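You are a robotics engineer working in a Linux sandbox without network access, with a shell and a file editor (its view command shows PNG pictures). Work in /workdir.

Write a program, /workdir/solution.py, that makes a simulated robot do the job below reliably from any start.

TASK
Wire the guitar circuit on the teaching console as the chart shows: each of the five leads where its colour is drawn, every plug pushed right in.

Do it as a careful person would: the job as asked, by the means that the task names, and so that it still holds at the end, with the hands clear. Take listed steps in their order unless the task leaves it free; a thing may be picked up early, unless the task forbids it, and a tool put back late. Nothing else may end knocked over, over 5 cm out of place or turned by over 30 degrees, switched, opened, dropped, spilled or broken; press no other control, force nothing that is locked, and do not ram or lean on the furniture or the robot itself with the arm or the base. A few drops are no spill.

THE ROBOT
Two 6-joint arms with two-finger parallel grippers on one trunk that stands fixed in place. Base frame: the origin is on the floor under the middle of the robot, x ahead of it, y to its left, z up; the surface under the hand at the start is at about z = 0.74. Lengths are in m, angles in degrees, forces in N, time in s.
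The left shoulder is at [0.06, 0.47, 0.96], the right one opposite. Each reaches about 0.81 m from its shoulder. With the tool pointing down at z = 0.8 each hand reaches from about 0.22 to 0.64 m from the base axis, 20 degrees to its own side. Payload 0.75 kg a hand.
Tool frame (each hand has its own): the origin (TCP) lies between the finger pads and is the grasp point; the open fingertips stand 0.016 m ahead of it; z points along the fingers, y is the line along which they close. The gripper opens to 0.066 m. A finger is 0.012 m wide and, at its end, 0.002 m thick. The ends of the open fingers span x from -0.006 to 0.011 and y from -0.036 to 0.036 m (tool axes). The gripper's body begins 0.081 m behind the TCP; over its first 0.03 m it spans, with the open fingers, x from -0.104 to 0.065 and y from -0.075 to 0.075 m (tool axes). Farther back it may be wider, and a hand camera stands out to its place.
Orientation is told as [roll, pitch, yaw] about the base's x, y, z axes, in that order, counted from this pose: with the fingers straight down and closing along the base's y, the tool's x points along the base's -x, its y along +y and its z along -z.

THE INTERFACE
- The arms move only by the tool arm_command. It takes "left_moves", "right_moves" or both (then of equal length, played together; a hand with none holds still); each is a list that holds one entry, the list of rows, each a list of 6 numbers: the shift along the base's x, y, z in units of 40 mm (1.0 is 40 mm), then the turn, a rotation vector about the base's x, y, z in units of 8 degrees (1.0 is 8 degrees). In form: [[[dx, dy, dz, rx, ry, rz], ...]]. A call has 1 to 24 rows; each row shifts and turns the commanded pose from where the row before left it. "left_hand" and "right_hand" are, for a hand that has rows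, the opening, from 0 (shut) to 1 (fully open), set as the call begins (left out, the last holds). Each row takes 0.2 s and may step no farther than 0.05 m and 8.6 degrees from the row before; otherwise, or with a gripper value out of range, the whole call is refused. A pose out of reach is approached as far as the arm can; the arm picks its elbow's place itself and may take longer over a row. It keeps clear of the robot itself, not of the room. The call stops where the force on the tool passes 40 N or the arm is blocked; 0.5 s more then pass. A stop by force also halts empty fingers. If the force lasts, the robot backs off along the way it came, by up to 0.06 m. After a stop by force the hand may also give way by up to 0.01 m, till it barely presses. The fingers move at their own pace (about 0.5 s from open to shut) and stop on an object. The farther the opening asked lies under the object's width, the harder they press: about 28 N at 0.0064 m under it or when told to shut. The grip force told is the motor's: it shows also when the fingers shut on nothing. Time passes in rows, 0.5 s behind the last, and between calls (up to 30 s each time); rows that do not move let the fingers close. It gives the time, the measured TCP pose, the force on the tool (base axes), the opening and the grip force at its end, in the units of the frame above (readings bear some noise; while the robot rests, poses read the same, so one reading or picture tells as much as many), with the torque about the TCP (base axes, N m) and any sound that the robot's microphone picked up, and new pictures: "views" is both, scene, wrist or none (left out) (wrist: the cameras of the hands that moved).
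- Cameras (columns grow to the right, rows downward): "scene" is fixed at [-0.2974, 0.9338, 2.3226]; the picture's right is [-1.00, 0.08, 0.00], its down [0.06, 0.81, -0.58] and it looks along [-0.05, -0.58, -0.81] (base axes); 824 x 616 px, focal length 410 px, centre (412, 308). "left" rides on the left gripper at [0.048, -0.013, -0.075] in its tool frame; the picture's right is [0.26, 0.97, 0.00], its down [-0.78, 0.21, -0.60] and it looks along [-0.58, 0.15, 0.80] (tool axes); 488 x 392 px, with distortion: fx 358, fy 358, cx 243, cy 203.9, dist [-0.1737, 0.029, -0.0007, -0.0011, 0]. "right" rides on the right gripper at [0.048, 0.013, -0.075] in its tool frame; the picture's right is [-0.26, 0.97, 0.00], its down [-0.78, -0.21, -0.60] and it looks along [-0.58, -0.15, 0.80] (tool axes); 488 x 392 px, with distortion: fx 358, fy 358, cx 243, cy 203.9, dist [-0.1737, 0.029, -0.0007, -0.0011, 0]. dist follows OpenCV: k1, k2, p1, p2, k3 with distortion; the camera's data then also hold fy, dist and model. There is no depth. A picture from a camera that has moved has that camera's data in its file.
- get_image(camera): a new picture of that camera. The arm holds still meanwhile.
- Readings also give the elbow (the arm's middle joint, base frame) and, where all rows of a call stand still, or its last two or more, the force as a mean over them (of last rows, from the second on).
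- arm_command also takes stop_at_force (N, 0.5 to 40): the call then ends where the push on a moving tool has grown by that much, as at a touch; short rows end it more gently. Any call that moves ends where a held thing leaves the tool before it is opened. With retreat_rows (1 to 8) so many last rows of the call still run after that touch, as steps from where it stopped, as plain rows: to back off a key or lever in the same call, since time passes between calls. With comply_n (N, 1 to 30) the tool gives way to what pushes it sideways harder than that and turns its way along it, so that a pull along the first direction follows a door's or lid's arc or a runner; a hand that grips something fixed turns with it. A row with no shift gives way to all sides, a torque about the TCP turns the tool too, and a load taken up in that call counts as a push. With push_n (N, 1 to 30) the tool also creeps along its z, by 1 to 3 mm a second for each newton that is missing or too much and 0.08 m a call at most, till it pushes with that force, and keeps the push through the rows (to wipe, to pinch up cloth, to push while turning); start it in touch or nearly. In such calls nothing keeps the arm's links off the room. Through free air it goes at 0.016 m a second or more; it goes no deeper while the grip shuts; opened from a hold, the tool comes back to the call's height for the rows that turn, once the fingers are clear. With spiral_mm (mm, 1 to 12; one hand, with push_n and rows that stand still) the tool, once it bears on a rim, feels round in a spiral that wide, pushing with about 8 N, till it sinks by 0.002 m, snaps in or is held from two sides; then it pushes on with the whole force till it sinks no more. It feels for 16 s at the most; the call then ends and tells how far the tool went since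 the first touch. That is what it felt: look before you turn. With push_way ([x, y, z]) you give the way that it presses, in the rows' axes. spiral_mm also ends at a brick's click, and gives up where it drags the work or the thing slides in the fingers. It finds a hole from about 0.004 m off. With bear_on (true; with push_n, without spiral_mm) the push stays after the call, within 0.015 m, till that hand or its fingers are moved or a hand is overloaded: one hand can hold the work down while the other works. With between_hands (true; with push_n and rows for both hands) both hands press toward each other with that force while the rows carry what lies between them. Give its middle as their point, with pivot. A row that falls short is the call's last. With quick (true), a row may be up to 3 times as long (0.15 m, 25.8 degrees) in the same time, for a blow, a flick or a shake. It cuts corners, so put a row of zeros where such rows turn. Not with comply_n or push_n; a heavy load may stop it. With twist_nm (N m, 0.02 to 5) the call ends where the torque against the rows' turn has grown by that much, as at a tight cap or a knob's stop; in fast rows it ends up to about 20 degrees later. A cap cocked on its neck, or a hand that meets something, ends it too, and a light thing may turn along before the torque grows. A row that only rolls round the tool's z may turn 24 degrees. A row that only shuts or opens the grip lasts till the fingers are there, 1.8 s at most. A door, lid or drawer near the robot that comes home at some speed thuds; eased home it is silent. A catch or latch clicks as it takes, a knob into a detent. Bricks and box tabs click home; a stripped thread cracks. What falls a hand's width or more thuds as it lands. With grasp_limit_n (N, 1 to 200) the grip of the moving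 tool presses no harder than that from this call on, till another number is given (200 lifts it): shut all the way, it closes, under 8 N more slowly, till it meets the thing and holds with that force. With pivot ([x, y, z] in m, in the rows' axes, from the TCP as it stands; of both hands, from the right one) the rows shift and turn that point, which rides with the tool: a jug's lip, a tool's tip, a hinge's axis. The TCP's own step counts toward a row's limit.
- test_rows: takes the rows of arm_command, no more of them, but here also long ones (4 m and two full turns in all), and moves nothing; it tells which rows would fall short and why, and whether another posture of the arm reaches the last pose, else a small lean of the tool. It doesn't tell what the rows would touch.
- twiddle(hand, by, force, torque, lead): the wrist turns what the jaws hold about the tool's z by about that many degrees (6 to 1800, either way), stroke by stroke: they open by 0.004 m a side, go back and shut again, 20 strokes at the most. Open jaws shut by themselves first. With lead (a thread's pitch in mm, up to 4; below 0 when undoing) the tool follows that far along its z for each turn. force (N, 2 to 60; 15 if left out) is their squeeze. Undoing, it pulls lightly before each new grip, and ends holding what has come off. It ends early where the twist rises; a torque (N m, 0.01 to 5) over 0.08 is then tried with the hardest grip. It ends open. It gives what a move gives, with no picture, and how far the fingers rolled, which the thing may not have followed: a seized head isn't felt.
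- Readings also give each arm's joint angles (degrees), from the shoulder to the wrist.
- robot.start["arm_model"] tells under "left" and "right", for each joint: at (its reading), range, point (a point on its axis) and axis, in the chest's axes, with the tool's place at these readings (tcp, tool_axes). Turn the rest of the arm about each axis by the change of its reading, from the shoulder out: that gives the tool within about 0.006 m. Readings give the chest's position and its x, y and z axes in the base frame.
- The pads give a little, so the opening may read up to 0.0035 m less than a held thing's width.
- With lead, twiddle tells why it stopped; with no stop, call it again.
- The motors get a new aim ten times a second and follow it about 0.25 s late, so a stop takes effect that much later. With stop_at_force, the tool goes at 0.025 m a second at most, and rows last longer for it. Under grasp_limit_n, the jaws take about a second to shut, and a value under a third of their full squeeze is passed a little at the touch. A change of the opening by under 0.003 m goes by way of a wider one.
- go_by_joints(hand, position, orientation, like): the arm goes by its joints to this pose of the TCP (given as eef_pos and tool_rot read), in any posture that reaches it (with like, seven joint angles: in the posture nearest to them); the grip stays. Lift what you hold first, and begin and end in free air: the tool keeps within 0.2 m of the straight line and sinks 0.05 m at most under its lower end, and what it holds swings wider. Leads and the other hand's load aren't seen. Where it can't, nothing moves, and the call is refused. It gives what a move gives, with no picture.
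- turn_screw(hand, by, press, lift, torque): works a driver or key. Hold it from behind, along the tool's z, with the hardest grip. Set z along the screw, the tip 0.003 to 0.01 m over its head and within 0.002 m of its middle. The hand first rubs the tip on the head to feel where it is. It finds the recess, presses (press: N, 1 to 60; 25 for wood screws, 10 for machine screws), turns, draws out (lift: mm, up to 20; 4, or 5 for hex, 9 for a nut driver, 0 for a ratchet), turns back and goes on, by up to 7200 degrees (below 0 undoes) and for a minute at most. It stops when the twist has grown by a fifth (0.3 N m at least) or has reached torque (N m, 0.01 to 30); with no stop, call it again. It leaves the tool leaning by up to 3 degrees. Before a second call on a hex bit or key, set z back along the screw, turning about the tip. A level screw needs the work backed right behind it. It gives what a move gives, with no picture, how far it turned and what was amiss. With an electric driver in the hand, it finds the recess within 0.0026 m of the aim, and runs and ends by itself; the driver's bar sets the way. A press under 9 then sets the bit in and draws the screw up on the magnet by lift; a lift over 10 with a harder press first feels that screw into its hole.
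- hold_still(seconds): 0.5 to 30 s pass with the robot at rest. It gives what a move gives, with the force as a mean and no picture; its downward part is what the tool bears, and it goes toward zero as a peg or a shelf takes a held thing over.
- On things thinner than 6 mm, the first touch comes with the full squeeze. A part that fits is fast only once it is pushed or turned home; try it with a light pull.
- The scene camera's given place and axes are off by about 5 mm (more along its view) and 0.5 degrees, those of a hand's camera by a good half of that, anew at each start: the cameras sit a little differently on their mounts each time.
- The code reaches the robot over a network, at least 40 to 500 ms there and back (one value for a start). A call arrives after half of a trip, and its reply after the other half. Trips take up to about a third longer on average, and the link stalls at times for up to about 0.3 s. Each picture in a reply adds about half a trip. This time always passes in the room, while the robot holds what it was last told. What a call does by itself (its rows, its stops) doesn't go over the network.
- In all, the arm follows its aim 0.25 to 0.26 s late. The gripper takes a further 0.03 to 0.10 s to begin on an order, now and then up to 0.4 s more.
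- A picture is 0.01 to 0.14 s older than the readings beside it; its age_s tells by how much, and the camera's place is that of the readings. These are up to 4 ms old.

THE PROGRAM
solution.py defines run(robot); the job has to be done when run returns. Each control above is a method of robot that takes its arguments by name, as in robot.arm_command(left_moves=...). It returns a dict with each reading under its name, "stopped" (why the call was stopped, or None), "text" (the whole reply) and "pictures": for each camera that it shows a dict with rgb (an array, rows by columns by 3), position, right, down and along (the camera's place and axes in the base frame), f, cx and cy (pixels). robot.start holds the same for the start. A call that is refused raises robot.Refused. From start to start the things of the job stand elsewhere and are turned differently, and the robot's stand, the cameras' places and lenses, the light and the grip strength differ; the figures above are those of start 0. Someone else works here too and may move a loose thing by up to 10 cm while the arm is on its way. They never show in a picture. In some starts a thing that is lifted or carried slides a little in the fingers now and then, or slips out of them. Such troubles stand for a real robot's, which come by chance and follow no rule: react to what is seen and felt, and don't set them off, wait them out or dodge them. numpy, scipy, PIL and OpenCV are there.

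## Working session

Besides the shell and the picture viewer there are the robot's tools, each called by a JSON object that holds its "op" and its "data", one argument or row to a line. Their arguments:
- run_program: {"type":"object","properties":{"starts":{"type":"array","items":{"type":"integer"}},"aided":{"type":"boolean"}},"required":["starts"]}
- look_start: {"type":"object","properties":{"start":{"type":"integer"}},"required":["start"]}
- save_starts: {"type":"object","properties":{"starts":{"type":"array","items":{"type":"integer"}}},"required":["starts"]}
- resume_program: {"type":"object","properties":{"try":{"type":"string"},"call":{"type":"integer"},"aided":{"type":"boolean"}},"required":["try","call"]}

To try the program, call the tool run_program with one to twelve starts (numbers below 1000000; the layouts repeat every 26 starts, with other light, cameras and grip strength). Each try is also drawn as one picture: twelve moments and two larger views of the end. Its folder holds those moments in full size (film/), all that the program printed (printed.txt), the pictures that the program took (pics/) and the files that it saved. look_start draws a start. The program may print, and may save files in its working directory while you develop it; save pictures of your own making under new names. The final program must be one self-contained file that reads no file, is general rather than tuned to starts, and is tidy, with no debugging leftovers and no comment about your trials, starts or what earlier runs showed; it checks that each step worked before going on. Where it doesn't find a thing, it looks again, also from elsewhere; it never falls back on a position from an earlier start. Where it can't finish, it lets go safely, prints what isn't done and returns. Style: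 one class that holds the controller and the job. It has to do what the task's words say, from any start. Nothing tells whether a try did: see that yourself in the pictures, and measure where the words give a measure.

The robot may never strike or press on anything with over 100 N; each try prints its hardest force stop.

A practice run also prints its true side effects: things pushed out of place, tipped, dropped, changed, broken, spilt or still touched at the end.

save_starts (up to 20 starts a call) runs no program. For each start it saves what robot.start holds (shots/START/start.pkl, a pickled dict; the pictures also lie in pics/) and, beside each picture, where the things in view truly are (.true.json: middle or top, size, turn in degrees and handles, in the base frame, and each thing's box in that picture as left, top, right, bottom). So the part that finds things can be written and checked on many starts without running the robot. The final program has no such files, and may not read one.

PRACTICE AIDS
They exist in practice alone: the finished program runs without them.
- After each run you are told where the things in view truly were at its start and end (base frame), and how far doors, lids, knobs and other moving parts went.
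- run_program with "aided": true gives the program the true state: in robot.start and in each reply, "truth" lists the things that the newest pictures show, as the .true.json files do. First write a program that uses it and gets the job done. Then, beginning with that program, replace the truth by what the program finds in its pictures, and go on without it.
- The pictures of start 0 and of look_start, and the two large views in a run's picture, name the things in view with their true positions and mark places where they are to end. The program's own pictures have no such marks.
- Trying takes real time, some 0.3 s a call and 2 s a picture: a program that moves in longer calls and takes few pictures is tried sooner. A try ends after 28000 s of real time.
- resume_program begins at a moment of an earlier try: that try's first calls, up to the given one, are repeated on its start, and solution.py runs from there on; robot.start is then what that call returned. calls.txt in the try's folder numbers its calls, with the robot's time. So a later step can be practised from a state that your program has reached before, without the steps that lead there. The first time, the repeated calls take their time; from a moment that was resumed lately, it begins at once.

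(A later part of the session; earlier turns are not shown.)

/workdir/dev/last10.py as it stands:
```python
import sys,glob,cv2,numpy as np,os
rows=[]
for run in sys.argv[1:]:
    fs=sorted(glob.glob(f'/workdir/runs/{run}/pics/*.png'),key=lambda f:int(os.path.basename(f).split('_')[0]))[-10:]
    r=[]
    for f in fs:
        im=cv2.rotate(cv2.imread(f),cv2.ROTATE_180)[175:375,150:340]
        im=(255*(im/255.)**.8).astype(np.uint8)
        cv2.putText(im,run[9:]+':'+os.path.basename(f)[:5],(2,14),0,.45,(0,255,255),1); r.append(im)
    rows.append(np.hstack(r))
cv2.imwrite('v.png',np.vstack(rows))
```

{"op": "run_program", "data": {
  "starts": [136,137,138,139,140,141,142,143,144,145,146,147]
}}

```text
start 136: the program ran to its end; ended at 998 s after 550 calls; force stops 0; side effects: none; picture: runs/031_start136/film.png
truly, at the start (base frame, m): red lead middle [0.315, 0.129, 0.744]; red plug middle [0.432, 0.187, 0.746], turned -81.0 degrees; red plug middle [0.454, 0.123, 0.747], turned -83.0 degrees; yellow lead middle [0.324, 0.237, 0.743]; yellow plug middle [0.455, 0.276, 0.746], turned -83.0 degrees; yellow plug middle [0.454, 0.221, 0.746], turned -89.0 degrees; blue lead middle [0.338, 0.11, 0.759]; blue plug middle [0.454, 0.063, 0.747], turned -137.0 degrees; blue plug middle [0.442, 0.025, 0.746], turned -4.0 degrees; green lead middle [0.338, -0.247, 0.743]; green plug middle [0.451, -0.175, 0.746], turned -69.0 degrees; green plug middle [0.47, -0.225, 0.746], turned -69.0 degrees; white lead middle [0.319, -0.074, 0.743]; white plug middle [0.45, -0.049, 0.746], turned -91.0 degrees; white plug middle [0.449, -0.103, 0.746], turned -91.0 degrees
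truly, at the end (base frame, m): red lead middle [0.435, 0.176, 0.784]; red plug middle [0.536, 0.287, 0.772], turned -89.0 degrees; red plug middle [0.536, 0.177, 0.772], turned -90.0 degrees; yellow lead middle [0.422, 0.163, 0.775]; yellow plug middle [0.536, 0.233, 0.772], turned -90.0 degrees; yellow plug middle [0.536, 0.123, 0.772], turned -90.0 degrees; blue lead middle [0.443, 0.027, 0.779]; blue plug middle [0.536, 0.067, 0.772], turned 90.0 degrees; blue plug middle [0.536, -0.097, 0.772], turned 90.0 degrees; green lead middle [0.415, -0.092, 0.76]; green plug middle [0.536, 0.012, 0.772], turned -89.0 degrees; green plug middle [0.536, -0.153, 0.772], turned -90.0 degrees; white lead middle [0.411, -0.119, 0.757]; white plug middle [0.536, -0.042, 0.772], turned -90.0 degrees; knurled brass nut middle [0.485, 0.64, 0.745], turned -90.0 degrees

start 137: the program ran to its end; ended at 1814 s after 844 calls; force stops 1, the hardest at 40 N; side effects: none; picture: runs/031_start137/film.png
truly, at the start (base frame, m): red lead middle [0.331, 0.075, 0.743]; red plug middle [0.461, 0.107, 0.746], turned -88.0 degrees; red plug middle [0.463, 0.053, 0.746], turned -88.0 degrees; yellow lead middle [0.316, 0.193, 0.743]; yellow plug middle [0.448, 0.213, 0.746], turned -93.0 degrees; yellow plug middle [0.445, 0.159, 0.746], turned -93.0 degrees; blue lead middle [0.342, -0.129, 0.745]; blue plug middle [0.444, -0.03, 0.746], turned -54.0 degrees; blue plug middle [0.458, -0.086, 0.746], turned -53.0 degrees; green lead middle [0.283, -0.204, 0.746]; green plug middle [0.395, -0.257, 0.747], turned -135.0 degrees; green plug middle [0.379, -0.309, 0.746], turned -127.0 degrees; white lead middle [0.316, -0.147, 0.746]; white plug middle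 [0.452, -0.139, 0.747], turned -98.0 degrees; white plug middle [0.439, -0.19, 0.746], turned -98.0 degrees
truly, at the end (base frame, m): red lead middle [0.408, 0.122, 0.757]; red plug middle [0.536, 0.187, 0.772], turned -90.0 degrees; red plug middle [0.536, 0.077, 0.772], turned -90.0 degrees; yellow lead middle [0.411, 0.099, 0.758]; yellow plug middle [0.536, 0.133, 0.772], turned -90.0 degrees; yellow plug middle [0.536, 0.023, 0.772], turned -90.0 degrees; blue lead middle [0.438, -0.14, 0.766]; blue plug middle [0.536, -0.198, 0.772], turned -90.0 degrees; blue plug middle [0.536, -0.032, 0.772], turned -90.0 degrees; green lead middle [0.423, -0.162, 0.763]; green plug middle [0.536, -0.087, 0.772], turned -90.0 degrees; green plug middle [0.536, -0.252, 0.772], turned -90.0 degrees; white lead middle [0.452, -0.193, 0.778]; white plug middle [0.536, -0.142, 0.772], turned -90.0 degrees; white plug middle [0.536, -0.307, 0.772], turned -90.0 degrees; hand rest middle [0.482, 0.655, 0.745], turned 0.0 degrees
Setback: the white plug sits badly between the fingers.
Setback: the white plug sits badly between the fingers.
Setback: the right arm was stopped.
Setback: the white plug is not where it seemed to be.
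Setback: the right arm was stopped.
Setback: the white plug is not where it seemed to be.
Setback: the right arm cannot reach its goal.
Setback: the white plug is not where it seemed to be.
Setback: the fingers did not get a clean hold of the white plug.
Setback: the right arm cannot reach its goal.

start 138: the program ran to its end; ended at 1240 s after 624 calls; force stops 1, the hardest at 40 N; side effects: none; picture: runs/031_start138/film.png
truly, at the start (base frame, m): red lead middle [0.341, 0.01, 0.744]; red plug middle [0.473, -0.012, 0.746], turned -109.0 degrees; red plug middle [0.454, -0.06, 0.747], turned -109.0 degrees; yellow lead middle [0.273, 0.125, 0.743]; yellow plug middle [0.405, 0.103, 0.746], turned -111.0 degrees; yellow plug middle [0.386, 0.052, 0.746], turned -111.0 degrees; blue lead middle [0.34, -0.064, 0.744]; blue plug middle [0.454, -0.119, 0.746], turned -130.0 degrees; blue plug middle [0.435, -0.166, 0.746], turned -127.0 degrees; green lead middle [0.355, -0.458, 0.743]; green plug middle [0.459, -0.374, 0.746], turned -63.0 degrees; green plug middle [0.484, -0.422, 0.746], turned -63.0 degrees; white lead middle [0.357, -0.268, 0.743]; white plug middle [0.486, -0.233, 0.746], turned -87.0 degrees; white plug middle [0.489, -0.287, 0.746], turned -87.0 degrees
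truly, at the end (base frame, m): red lead middle [0.423, -0.001, 0.758]; red plug middle [0.536, 0.087, 0.772], turned -90.0 degrees; red plug middle [0.536, -0.022, 0.772], turned -90.0 degrees; yellow lead middle [0.408, -0.022, 0.755]; yellow plug middle [0.536, 0.032, 0.772], turned -90.0 degrees; yellow plug middle [0.536, -0.077, 0.772], turned -91.0 degrees; blue lead middle [0.413, -0.216, 0.757]; blue plug middle [0.536, -0.132, 0.772], turned -91.0 degrees; green lead middle [0.413, -0.286, 0.757]; green plug middle [0.536, -0.353, 0.772], turned -90.0 degrees; white lead middle [0.413, -0.313, 0.757]; white plug middle [0.536, -0.407, 0.772], turned -90.0 degrees; hand rest middle [0.482, 0.555, 0.745], turned 0.0 degrees
Setback: the right arm was stopped.
Setback: the red plug sits badly between the fingers.
Setback: the yellow plug is not seen right in.

start 139: the program ran to its end; ended at 968 s after 581 calls; force stops 0; side effects: none; picture: runs/031_start139/film.png
truly, at the start (base frame, m): red lead middle [0.286, -0.022, 0.743]; red plug middle [0.417, 0.007, 0.746], turned -89.0 degrees; red plug middle [0.418, -0.047, 0.746], turned -89.0 degrees; yellow lead middle [0.286, 0.099, 0.743]; yellow plug middle [0.419, 0.113, 0.746], turned -95.0 degrees; yellow plug middle [0.414, 0.06, 0.746], turned -95.0 degrees; blue lead middle [0.306, -0.149, 0.743]; blue plug middle [0.439, -0.137, 0.746], turned -96.0 degrees; blue plug middle [0.433, -0.19, 0.746], turned -96.0 degrees; green lead middle [0.312, -0.479, 0.742]; green plug middle [0.401, -0.379, 0.746], turned -53.0 degrees; green plug middle [0.433, -0.422, 0.746], turned -53.0 degrees; white lead middle [0.33, -0.324, 0.743]; white plug middle [0.441, -0.25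, 0.746], turned -68.0 degrees; white plug middle [0.461, -0.3, 0.746], turned -68.0 degrees
truly, at the end (base frame, m): red lead middle [0.408, 0.039, 0.755]; red plug middle [0.536, 0.087, 0.772], turned -90.0 degrees; red plug middle [0.536, -0.022, 0.772], turned -91.0 degrees; yellow lead middle [0.407, -0.027, 0.759]; yellow plug middle [0.536, 0.032, 0.772], turned -90.0 degrees; yellow plug middle [0.536, -0.077, 0.772], turned -91.0 degrees; blue lead middle [0.411, -0.214, 0.757]; blue plug middle [0.536, -0.132, 0.772], turned -90.0 degrees; green lead middle [0.411, -0.272, 0.755]; green plug middle [0.536, -0.188, 0.772], turned -90.0 degrees; green plug middle [0.536, -0.352, 0.772], turned -90.0 degrees; white lead middle [0.412, -0.322, 0.754]; white plug middle [0.536, -0.242, 0.772], turned -90.0 degrees; white plug middle [0.536, -0.407, 0.772], turned -90.0 degrees; knurled brass nut middle [0.485, 0.44, 0.745], turned -90.0 degrees; hand rest middle [0.482, 0.555, 0.745], turned 0.0 degrees

start 140: the program ran to its end; ended at 927 s after 512 calls; force stops 0; side effects: none; picture: runs/031_start140/film.png
truly, at the start (base frame, m): red lead middle [0.327, -0.018, 0.743]; red plug middle [0.433, 0.07, 0.746], turned -60.0 degrees; red plug middle [0.452, 0.02, 0.746], turned -63.0 degrees; yellow lead middle [0.32, 0.134, 0.743]; yellow plug middle [0.43, 0.211, 0.746], turned -67.0 degrees; yellow plug middle [0.451, 0.162, 0.746], turned -67.0 degrees; blue lead middle [0.341, -0.112, 0.759]; blue plug middle [0.456, -0.058, 0.747], turned -154.0 degrees; blue plug middle [0.474, -0.117, 0.746], turned 89.0 degrees; green lead middle [0.352, -0.201, 0.743]; green plug middle [0.478, -0.251, 0.746], turned -124.0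 degrees; green plug middle [0.445, -0.293, 0.746], turned -116.0 degrees; white lead middle [0.317, -0.161, 0.744]; white plug middle [0.449, -0.145, 0.746], turned -97.0 degrees; white plug middle [0.446, -0.199, 0.747], turned -96.0 degrees
truly, at the end (base frame, m): red lead middle [0.408, 0.123, 0.757]; red plug middle [0.536, 0.077, 0.772], turned -90.0 degrees; yellow lead middle [0.412, 0.1, 0.754]; yellow plug middle [0.536, 0.133, 0.772], turned -90.0 degrees; yellow plug middle [0.536, 0.022, 0.772], turned -90.0 degrees; blue lead middle [0.414, -0.111, 0.768]; blue plug middle [0.536, -0.033, 0.772], turned 90.0 degrees; green lead middle [0.414, -0.188, 0.758]; green plug middle [0.536, -0.088, 0.772], turned -90.0 degrees; white lead middle [0.413, -0.216, 0.756]; white plug middle [0.536, -0.307, 0.772], turned -90.0 degrees

start 141: the program ran to its end; ended at 991 s after 526 calls; force stops 0; side effects: none; picture: runs/031_start141/film.png
truly, at the start (base frame, m): red lead middle [0.331, 0.055, 0.744]; red plug middle [0.46, 0.1, 0.746], turned -82.0 degrees; red plug middle [0.459, 0.055, 0.747], turned -76.0 degrees; yellow lead middle [0.34, 0.213, 0.743]; yellow plug middle [0.471, 0.242, 0.746], turned -89.0 degrees; yellow plug middle [0.472, 0.188, 0.746], turned -89.0 degrees; blue lead middle [0.344, 0.0, 0.744]; blue plug middle [0.476, -0.014, 0.746], turned -107.0 degrees; blue plug middle [0.462, -0.063, 0.746], turned -110.0 degrees; green lead middle [0.321, -0.308, 0.743]; green plug middle [0.454, -0.295, 0.746], turned -96.0 degrees; green plug middle [0.449, -0.349, 0.746], turned -96.0 degrees; white lead middle [0.349, -0.215, 0.743]; white plug middle [0.454, -0.133, 0.746], turned -64.0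 degrees; white plug middle [0.478, -0.181, 0.746], turned -64.0 degrees
truly, at the end (base frame, m): red lead middle [0.435, 0.089, 0.769]; red plug middle [0.536, 0.187, 0.772], turned -90.0 degrees; red plug middle [0.536, 0.077, 0.772], turned -92.0 degrees; yellow lead middle [0.407, 0.08, 0.757]; yellow plug middle [0.536, 0.132, 0.772], turned -90.0 degrees; yellow plug middle [0.536, 0.023, 0.772], turned -90.0 degrees; blue lead middle [0.446, -0.064, 0.77]; blue plug middle [0.536, -0.032, 0.772], turned -90.0 degrees; green lead middle [0.413, -0.185, 0.757]; green plug middle [0.536, -0.088, 0.772], turned -90.0 degrees; white lead middle [0.413, -0.213, 0.757]; white plug middle [0.536, -0.307, 0.772], turned -90.0 degrees
Setback: the red plug is not where it seemed to be.
Setback: the red plug sits badly between the fingers.

start 142: the program ran to its end; ended at 1053 s after 521 calls; force stops 0; side effects: none; picture: runs/031_start142/film.png
truly, at the start (base frame, m): red lead middle [0.29, 0.103, 0.743]; red plug middle [0.42, 0.073, 0.746], turned -115.0 degrees; red plug middle [0.397, 0.024, 0.746], turned -115.0 degrees; yellow lead middle [0.344, 0.215, 0.743]; yellow plug middle [0.47, 0.258, 0.746], turned -83.0 degrees; yellow plug middle [0.477, 0.205, 0.746], turned -83.0 degrees; blue lead middle [0.354, -0.032, 0.743]; blue plug middle [0.482, 0.008, 0.746], turned -84.0 degrees; blue plug middle [0.487, -0.046, 0.746], turned -84.0 degrees; green lead middle [0.319, -0.327, 0.743]; green plug middle [0.443, -0.276, 0.746], turned -79.0 degrees; green plug middle [0.453, -0.33, 0.746], turned -79.0 degrees; white lead middle [0.337, -0.205, 0.743]; white plug middle [0.443, -0.125, 0.746], turned -65.0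 degrees; white plug middle [0.467, -0.173, 0.746], turned -65.0 degrees
truly, at the end (base frame, m): red lead middle [0.408, 0.124, 0.758]; red plug middle [0.536, 0.187, 0.772], turned -90.0 degrees; red plug middle [0.536, 0.077, 0.772], turned -90.0 degrees; yellow lead middle [0.412, 0.101, 0.756]; yellow plug middle [0.536, 0.132, 0.772], turned -90.0 degrees; yellow plug middle [0.536, 0.023, 0.772], turned -90.0 degrees; blue lead middle [0.41, -0.118, 0.761]; blue plug middle [0.536, -0.032, 0.772], turned -90.0 degrees; blue plug middle [0.536, -0.197, 0.772], turned -90.0 degrees; green lead middle [0.413, -0.166, 0.764]; green plug middle [0.536, -0.088, 0.772], turned -90.0 degrees; green plug middle [0.536, -0.252, 0.772], turned -90.0 degrees; white lead middle [0.423, -0.21, 0.759]; white plug middle [0.536, -0.142, 0.772], turned -90.0 degrees; white plug middle [0.536, -0.307, 0.772], turned -90.0 degrees; knurled brass nut middle [0.485, 0.54, 0.745], turned -90.0 degrees
Setback: the blue plug is not seen right in.
Setback: a cable is caught on the white plug.

start 143: the program ran to its end; ended at 917 s after 559 calls; force stops 0; side effects: none; picture: runs/031_start143/film.png
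truly, at the start (base frame, m): red lead middle [0.355, 0.054, 0.743]; red plug middle [0.485, 0.084, 0.746], turned -89.0 degrees; red plug middle [0.486, 0.03, 0.746], turned -89.0 degrees; yellow lead middle [0.329, 0.261, 0.743]; yellow plug middle [0.462, 0.25, 0.746], turned -106.0 degrees; yellow plug middle [0.447, 0.198, 0.746], turned -106.0 degrees; blue lead middle [0.314, -0.039, 0.744]; blue plug middle [0.453, -0.021, 0.746], turned -90.0 degrees; blue plug middle [0.436, -0.076, 0.746], turned -95.0 degrees; green lead middle [0.349, -0.362, 0.743]; green plug middle [0.474, -0.314, 0.746], turned -80.0 degrees; green plug middle [0.483, -0.367, 0.746], turned -80.0 degrees; white lead middle [0.307, -0.091, 0.744]; white plug middle [0.418, -0.133, 0.747], turned -127.0 degrees; white plug middle [0.419, -0.18, 0.746], turned -123.0 degrees
truly, at the end (base frame, m): red lead middle [0.408, 0.125, 0.757]; red plug middle [0.536, 0.188, 0.772], turned -90.0 degrees; red plug middle [0.536, 0.078, 0.772], turned -90.0 degrees; yellow lead middle [0.414, 0.105, 0.759]; yellow plug middle [0.536, 0.133, 0.772], turned -90.0 degrees; yellow plug middle [0.536, 0.023, 0.772], turned -90.0 degrees; blue lead middle [0.415, -0.123, 0.759]; blue plug middle [0.536, -0.032, 0.772], turned -90.0 degrees; green lead middle [0.424, -0.19, 0.756]; green plug middle [0.536, -0.087, 0.772], turned -90.0 degrees; white lead middle [0.418, -0.216, 0.755]; knurled brass nut middle [0.485, 0.54, 0.745], turned -90.0 degrees; hand rest middle [0.482, 0.655, 0.745], turned 0.0 degrees
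Setback: the white plug is not seen right in.

start 144: the program ran to its end; ended at 978 s after 534 calls; force stops 0; side effects: none; picture: runs/031_start144/film.png
truly, at the start (base frame, m): red lead middle [0.335, 0.111, 0.743]; red plug middle [0.463, 0.073, 0.746], turned -118.0 degrees; red plug middle [0.438, 0.026, 0.746], turned -118.0 degrees; yellow lead middle [0.328, 0.227, 0.743]; yellow plug middle [0.462, 0.216, 0.746], turned -106.0 degrees; yellow plug middle [0.447, 0.164, 0.746], turned -106.0 degrees; blue lead middle [0.299, -0.074, 0.743]; blue plug middle [0.432, -0.057, 0.746], turned -94.0 degrees; blue plug middle [0.428, -0.111, 0.746], turned -94.0 degrees; green lead middle [0.351, -0.342, 0.743]; green plug middle [0.477, -0.299, 0.746], turned -83.0 degrees; green plug middle [0.484, -0.353, 0.746], turned -83.0 degrees; white lead middle [0.324, -0.166, 0.743]; white plug middle [0.457, -0.163, 0.746], turned -100.0 degrees; white plug middle [0.448, -0.216, 0.746], turned -100.0 degrees
truly, at the end (base frame, m): red lead middle [0.408, 0.124, 0.758]; red plug middle [0.536, 0.188, 0.772], turned -90.0 degrees; red plug middle [0.536, 0.078, 0.772], turned -90.0 degrees; yellow lead middle [0.412, 0.101, 0.756]; yellow plug middle [0.536, 0.133, 0.772], turned -90.0 degrees; yellow plug middle [0.536, 0.023, 0.772], turned -90.0 degrees; blue lead middle [0.411, -0.113, 0.757]; blue plug middle [0.536, -0.032, 0.772], turned -90.0 degrees; green lead middle [0.418, -0.193, 0.769]; green plug middle [0.536, -0.088, 0.772], turned -89.0 degrees; green plug middle [0.536, -0.252, 0.772], turned -90.0 degrees; white lead middle [0.413, -0.215, 0.755]; knurled brass nut middle [0.485, 0.54, 0.745], turned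 -90.0 degrees; hand rest middle [0.482, 0.655, 0.745], turned 0.0 degrees
Setback: a cable is caught on the blue plug.

start 145: the program ran to its end; ended at 993 s after 564 calls; force stops 0; side effects: none; picture: runs/031_start145/film.png
truly, at the start (base frame, m): red lead middle [0.322, -0.095, 0.744]; red plug middle [0.438, -0.03, 0.746], turned -72.0 degrees; red plug middle [0.453, -0.075, 0.747], turned -73.0 degrees; yellow lead middle [0.306, 0.118, 0.743]; yellow plug middle [0.437, 0.142, 0.746], turned -91.0 degrees; yellow plug middle [0.436, 0.088, 0.746], turned -91.0 degrees; blue lead middle [0.35, -0.128, 0.744]; blue plug middle [0.484, -0.143, 0.746], turned -104.0 degrees; blue plug middle [0.466, -0.19, 0.746], turned -109.0 degrees; green lead middle [0.359, -0.447, 0.743]; green plug middle [0.455, -0.353, 0.746], turned -57.0 degrees; green plug middle [0.484, -0.399, 0.746], turned -57.0 degrees; white lead middle [0.342, -0.27, 0.743]; white plug middle [0.474, -0.25, 0.746], turned -93.0 degrees; white plug middle [0.471, -0.304, 0.746], turned -93.0 degrees
truly, at the end (base frame, m): red lead middle [0.421, -0.008, 0.757]; red plug middle [0.536, 0.087, 0.772], turned -90.0 degrees; red plug middle [0.536, -0.022, 0.772], turned -90.0 degrees; yellow lead middle [0.414, -0.014, 0.753]; yellow plug middle [0.536, 0.033, 0.772], turned -90.0 degrees; yellow plug middle [0.536, -0.077, 0.772], turned -91.0 degrees; blue lead middle [0.432, -0.168, 0.762]; blue plug middle [0.536, -0.297, 0.772], turned -90.0 degrees; green lead middle [0.413, -0.289, 0.757]; green plug middle [0.536, -0.352, 0.772], turned -90.0 degrees; white lead middle [0.413, -0.311, 0.756]; white plug middle [0.536, -0.407, 0.772],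 turned -90.0 degrees; knurled brass nut middle [0.485, 0.44, 0.745], turned -90.0 degrees; hand rest middle [0.482, 0.555, 0.745], turned 0.0 degrees

start 146: the program ran to its end; ended at 890 s after 576 calls; force stops 0; side effects: none; picture: runs/031_start146/film.png
truly, at the start (base frame, m): red lead middle [0.314, 0.121, 0.745]; red plug middle [0.435, 0.144, 0.748], turned 107.0 degrees; red plug middle [0.442, 0.083, 0.746], turned 71.0 degrees; yellow lead middle [0.346, 0.27, 0.743]; yellow plug middle [0.48, 0.275, 0.746], turned -99.0 degrees; yellow plug middle [0.471, 0.222, 0.746], turned -99.0 degrees; blue lead middle [0.309, 0.036, 0.743]; blue plug middle [0.444, -0.002, 0.746], turned -115.0 degrees; blue plug middle [0.409, -0.04, 0.746], turned -109.0 degrees; green lead middle [0.307, -0.264, 0.743]; green plug middle [0.439, -0.244, 0.746], turned -93.0 degrees; green plug middle [0.436, -0.298, 0.746], turned -93.0 degrees; white lead middle [0.332, -0.12, 0.743]; white plug middle [0.464, -0.095, 0.746], turned -91.0 degrees; white plug middle [0.463, -0.149, 0.746], turned -91.0 degrees
truly, at the end (base frame, m): red lead middle [0.418, 0.174, 0.761]; red plug middle [0.536, 0.237, 0.772], turned 90.0 degrees; red plug middle [0.536, 0.127, 0.772], turned 90.0 degrees; yellow lead middle [0.407, 0.136, 0.76]; yellow plug middle [0.536, 0.183, 0.772], turned -90.0 degrees; yellow plug middle [0.536, 0.073, 0.772], turned -90.0 degrees; blue lead middle [0.411, -0.064, 0.759]; blue plug middle [0.536, 0.017, 0.772], turned -90.0 degrees; green lead middle [0.413, -0.136, 0.758]; green plug middle [0.536, -0.038, 0.772], turned -90.0 degrees; white lead middle [0.413, -0.161, 0.757]; white plug middle [0.536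, -0.092, 0.772], turned -90.0 degrees; knurled brass nut middle [0.485, 0.59, 0.745], turned -90.0 degrees
Setback: the green plug is not seen right in.
Setback: the white plug is not seen right in.
Setback: the blue plug is not seen right in.

start 147: the program ran to its end; ended at 958 s after 524 calls; force stops 0; side effects: none; picture: runs/031_start147/film.png
truly, at the start (base frame, m): red lead middle [0.309, 0.19, 0.743]; red plug middle [0.433, 0.139, 0.746], turned -124.0 degrees; red plug middle [0.403, 0.094, 0.746], turned -124.0 degrees; yellow lead middle [0.32, 0.234, 0.743]; yellow plug middle [0.447, 0.275, 0.746], turned -84.0 degrees; yellow plug middle [0.453, 0.221, 0.746], turned -84.0 degrees; blue lead middle [0.313, 0.004, 0.743]; blue plug middle [0.447, -0.003, 0.746], turned -105.0 degrees; blue plug middle [0.433, -0.055, 0.746], turned -105.0 degrees; green lead middle [0.337, -0.293, 0.743]; green plug middle [0.436, -0.204, 0.746], turned -60.0 degrees; green plug middle [0.463, -0.251, 0.746], turned -60.0 degrees; white lead middle [0.338, -0.126, 0.743]; white plug middle [0.468, -0.094, 0.746], turned -88.0 degrees; white plug middle [0.47, -0.148, 0.746], turned -88.0 degrees
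truly, at the end (base frame, m): red lead middle [0.408, 0.183, 0.767]; red plug middle [0.536, 0.237, 0.772], turned -100.0 degrees; red plug middle [0.536, 0.127, 0.772], turned -90.0 degrees; yellow lead middle [0.408, 0.132, 0.756]; yellow plug middle [0.536, 0.182, 0.772], turned -90.0 degrees; yellow plug middle [0.536, 0.073, 0.772], turned -90.0 degrees; blue lead middle [0.41, -0.066, 0.76]; blue plug middle [0.536, 0.018, 0.772], turned -90.0 degrees; blue plug middle [0.536, -0.147, 0.772], turned -90.0 degrees; green lead middle [0.413, -0.134, 0.757]; green plug middle [0.536, -0.038, 0.772], turned -90.0 degrees; white lead middle [0.413, -0.16, 0.756]; white plug middle [0.536, -0.092, 0.772], turned -90.0 degrees; knurled brass nut middle [0.485, 0.59, 0.745], turned -90.0 degrees
Setback: the fingers did not get a clean hold of the red plug.
```

```bash
cd /workdir/dev; python3 last10.py 031_start138 031_start139 031_start140 031_start141 031_start143 031_start144 031_start145 031_start146 031_start147; python3 -c "
import cv2; im=cv2.imread('v.png'); cv2.imwrite('v1.png',cv2.resize(im,None,fx=.75,fy=.75,interpolation=cv2.INTER_AREA))"
```

```text
(no output)
```

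View /workdir/dev/v1.png

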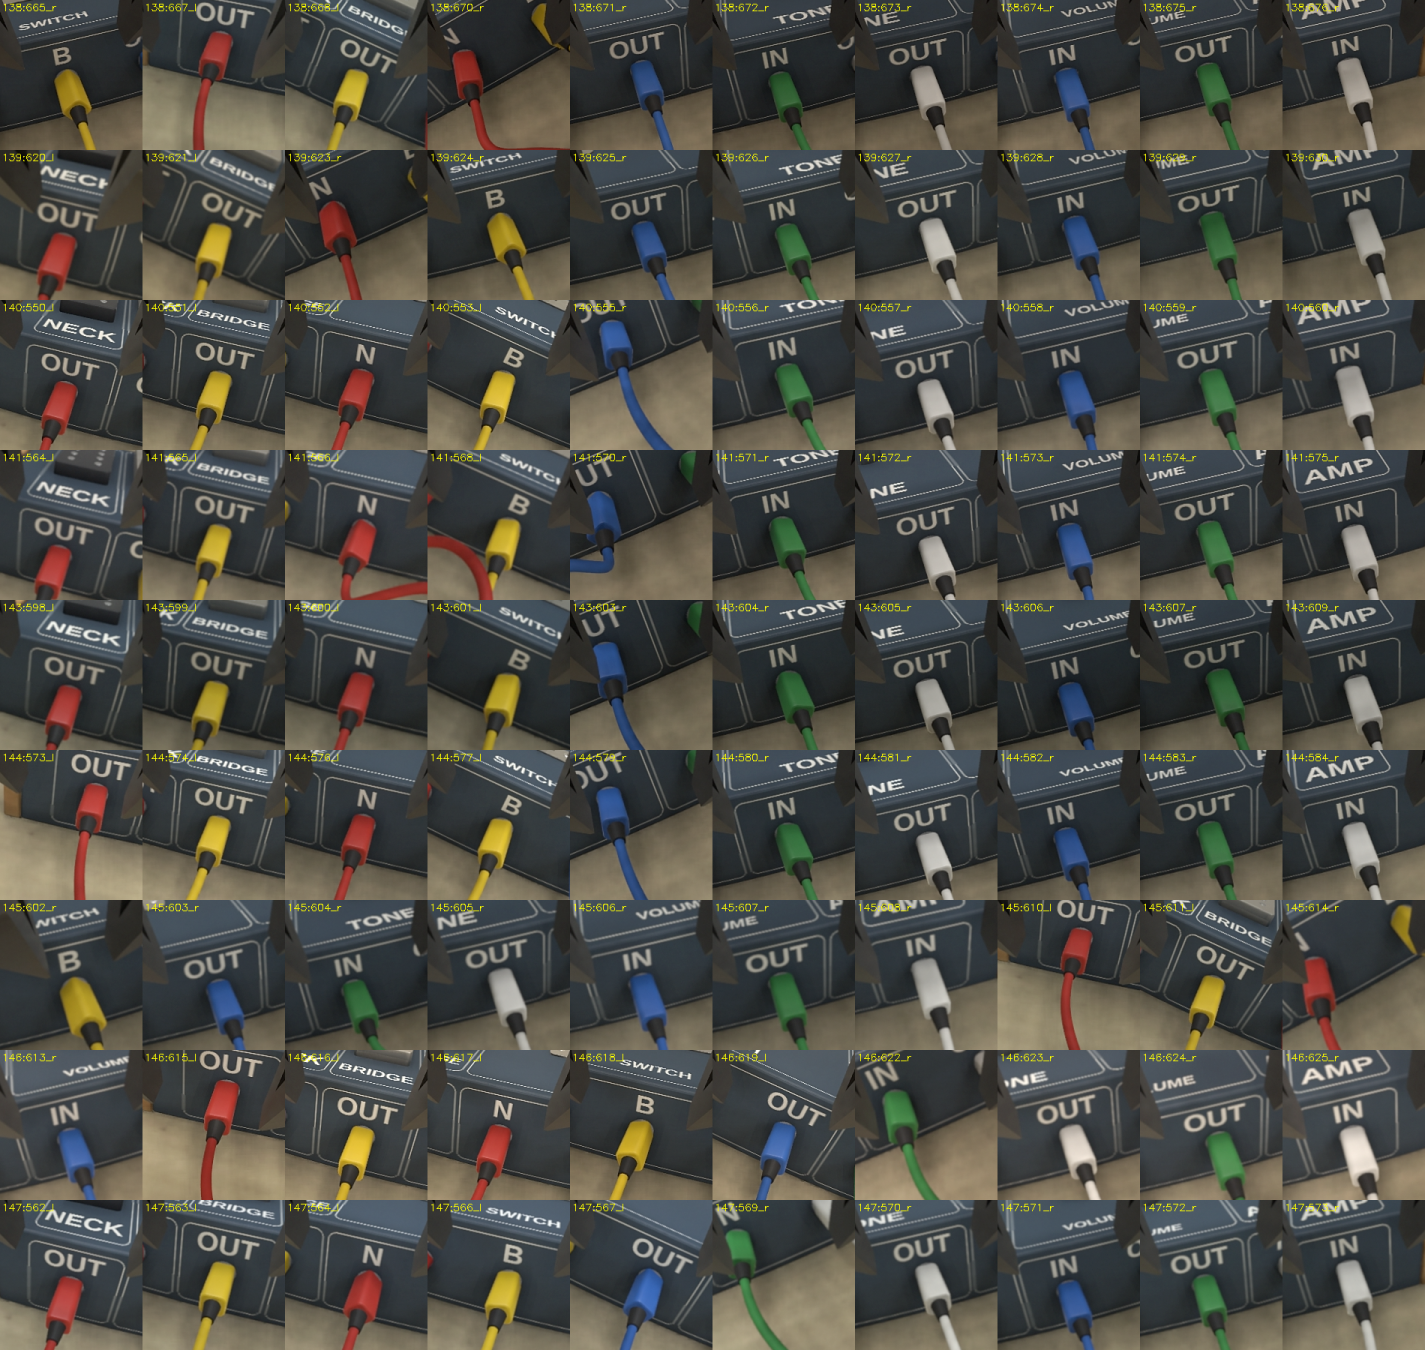

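```bash
cd /workdir; ls; wc -l solution.py; cat dev/last10.py
```

```text
dev
pics
runs
shots
solution.py
src
start0
1832 solution.py
import sys,glob,cv2,numpy as np,os
rows=[]
for run in sys.argv[1:]:
    fs=sorted(glob.glob(f'/workdir/runs/{run}/pics/*.png'),key=lambda f:int(os.path.basename(f).split('_')[0]))[-10:]
    r=[]
    for f in fs:
        im=cv2.rotate(cv2.imread(f),cv2.ROTATE_180)[175:375,150:340]
        im=(255*(im/255.)**.8).astype(np.uint8)
        cv2.putText(im,run[9:]+':'+os.path.basename(f)[:5],(2,14),0,.45,(0,255,255),1); r.append(im)
    rows.append(np.hstack(r))
cv2.imwrite('v.png',np.vstack(rows))
```

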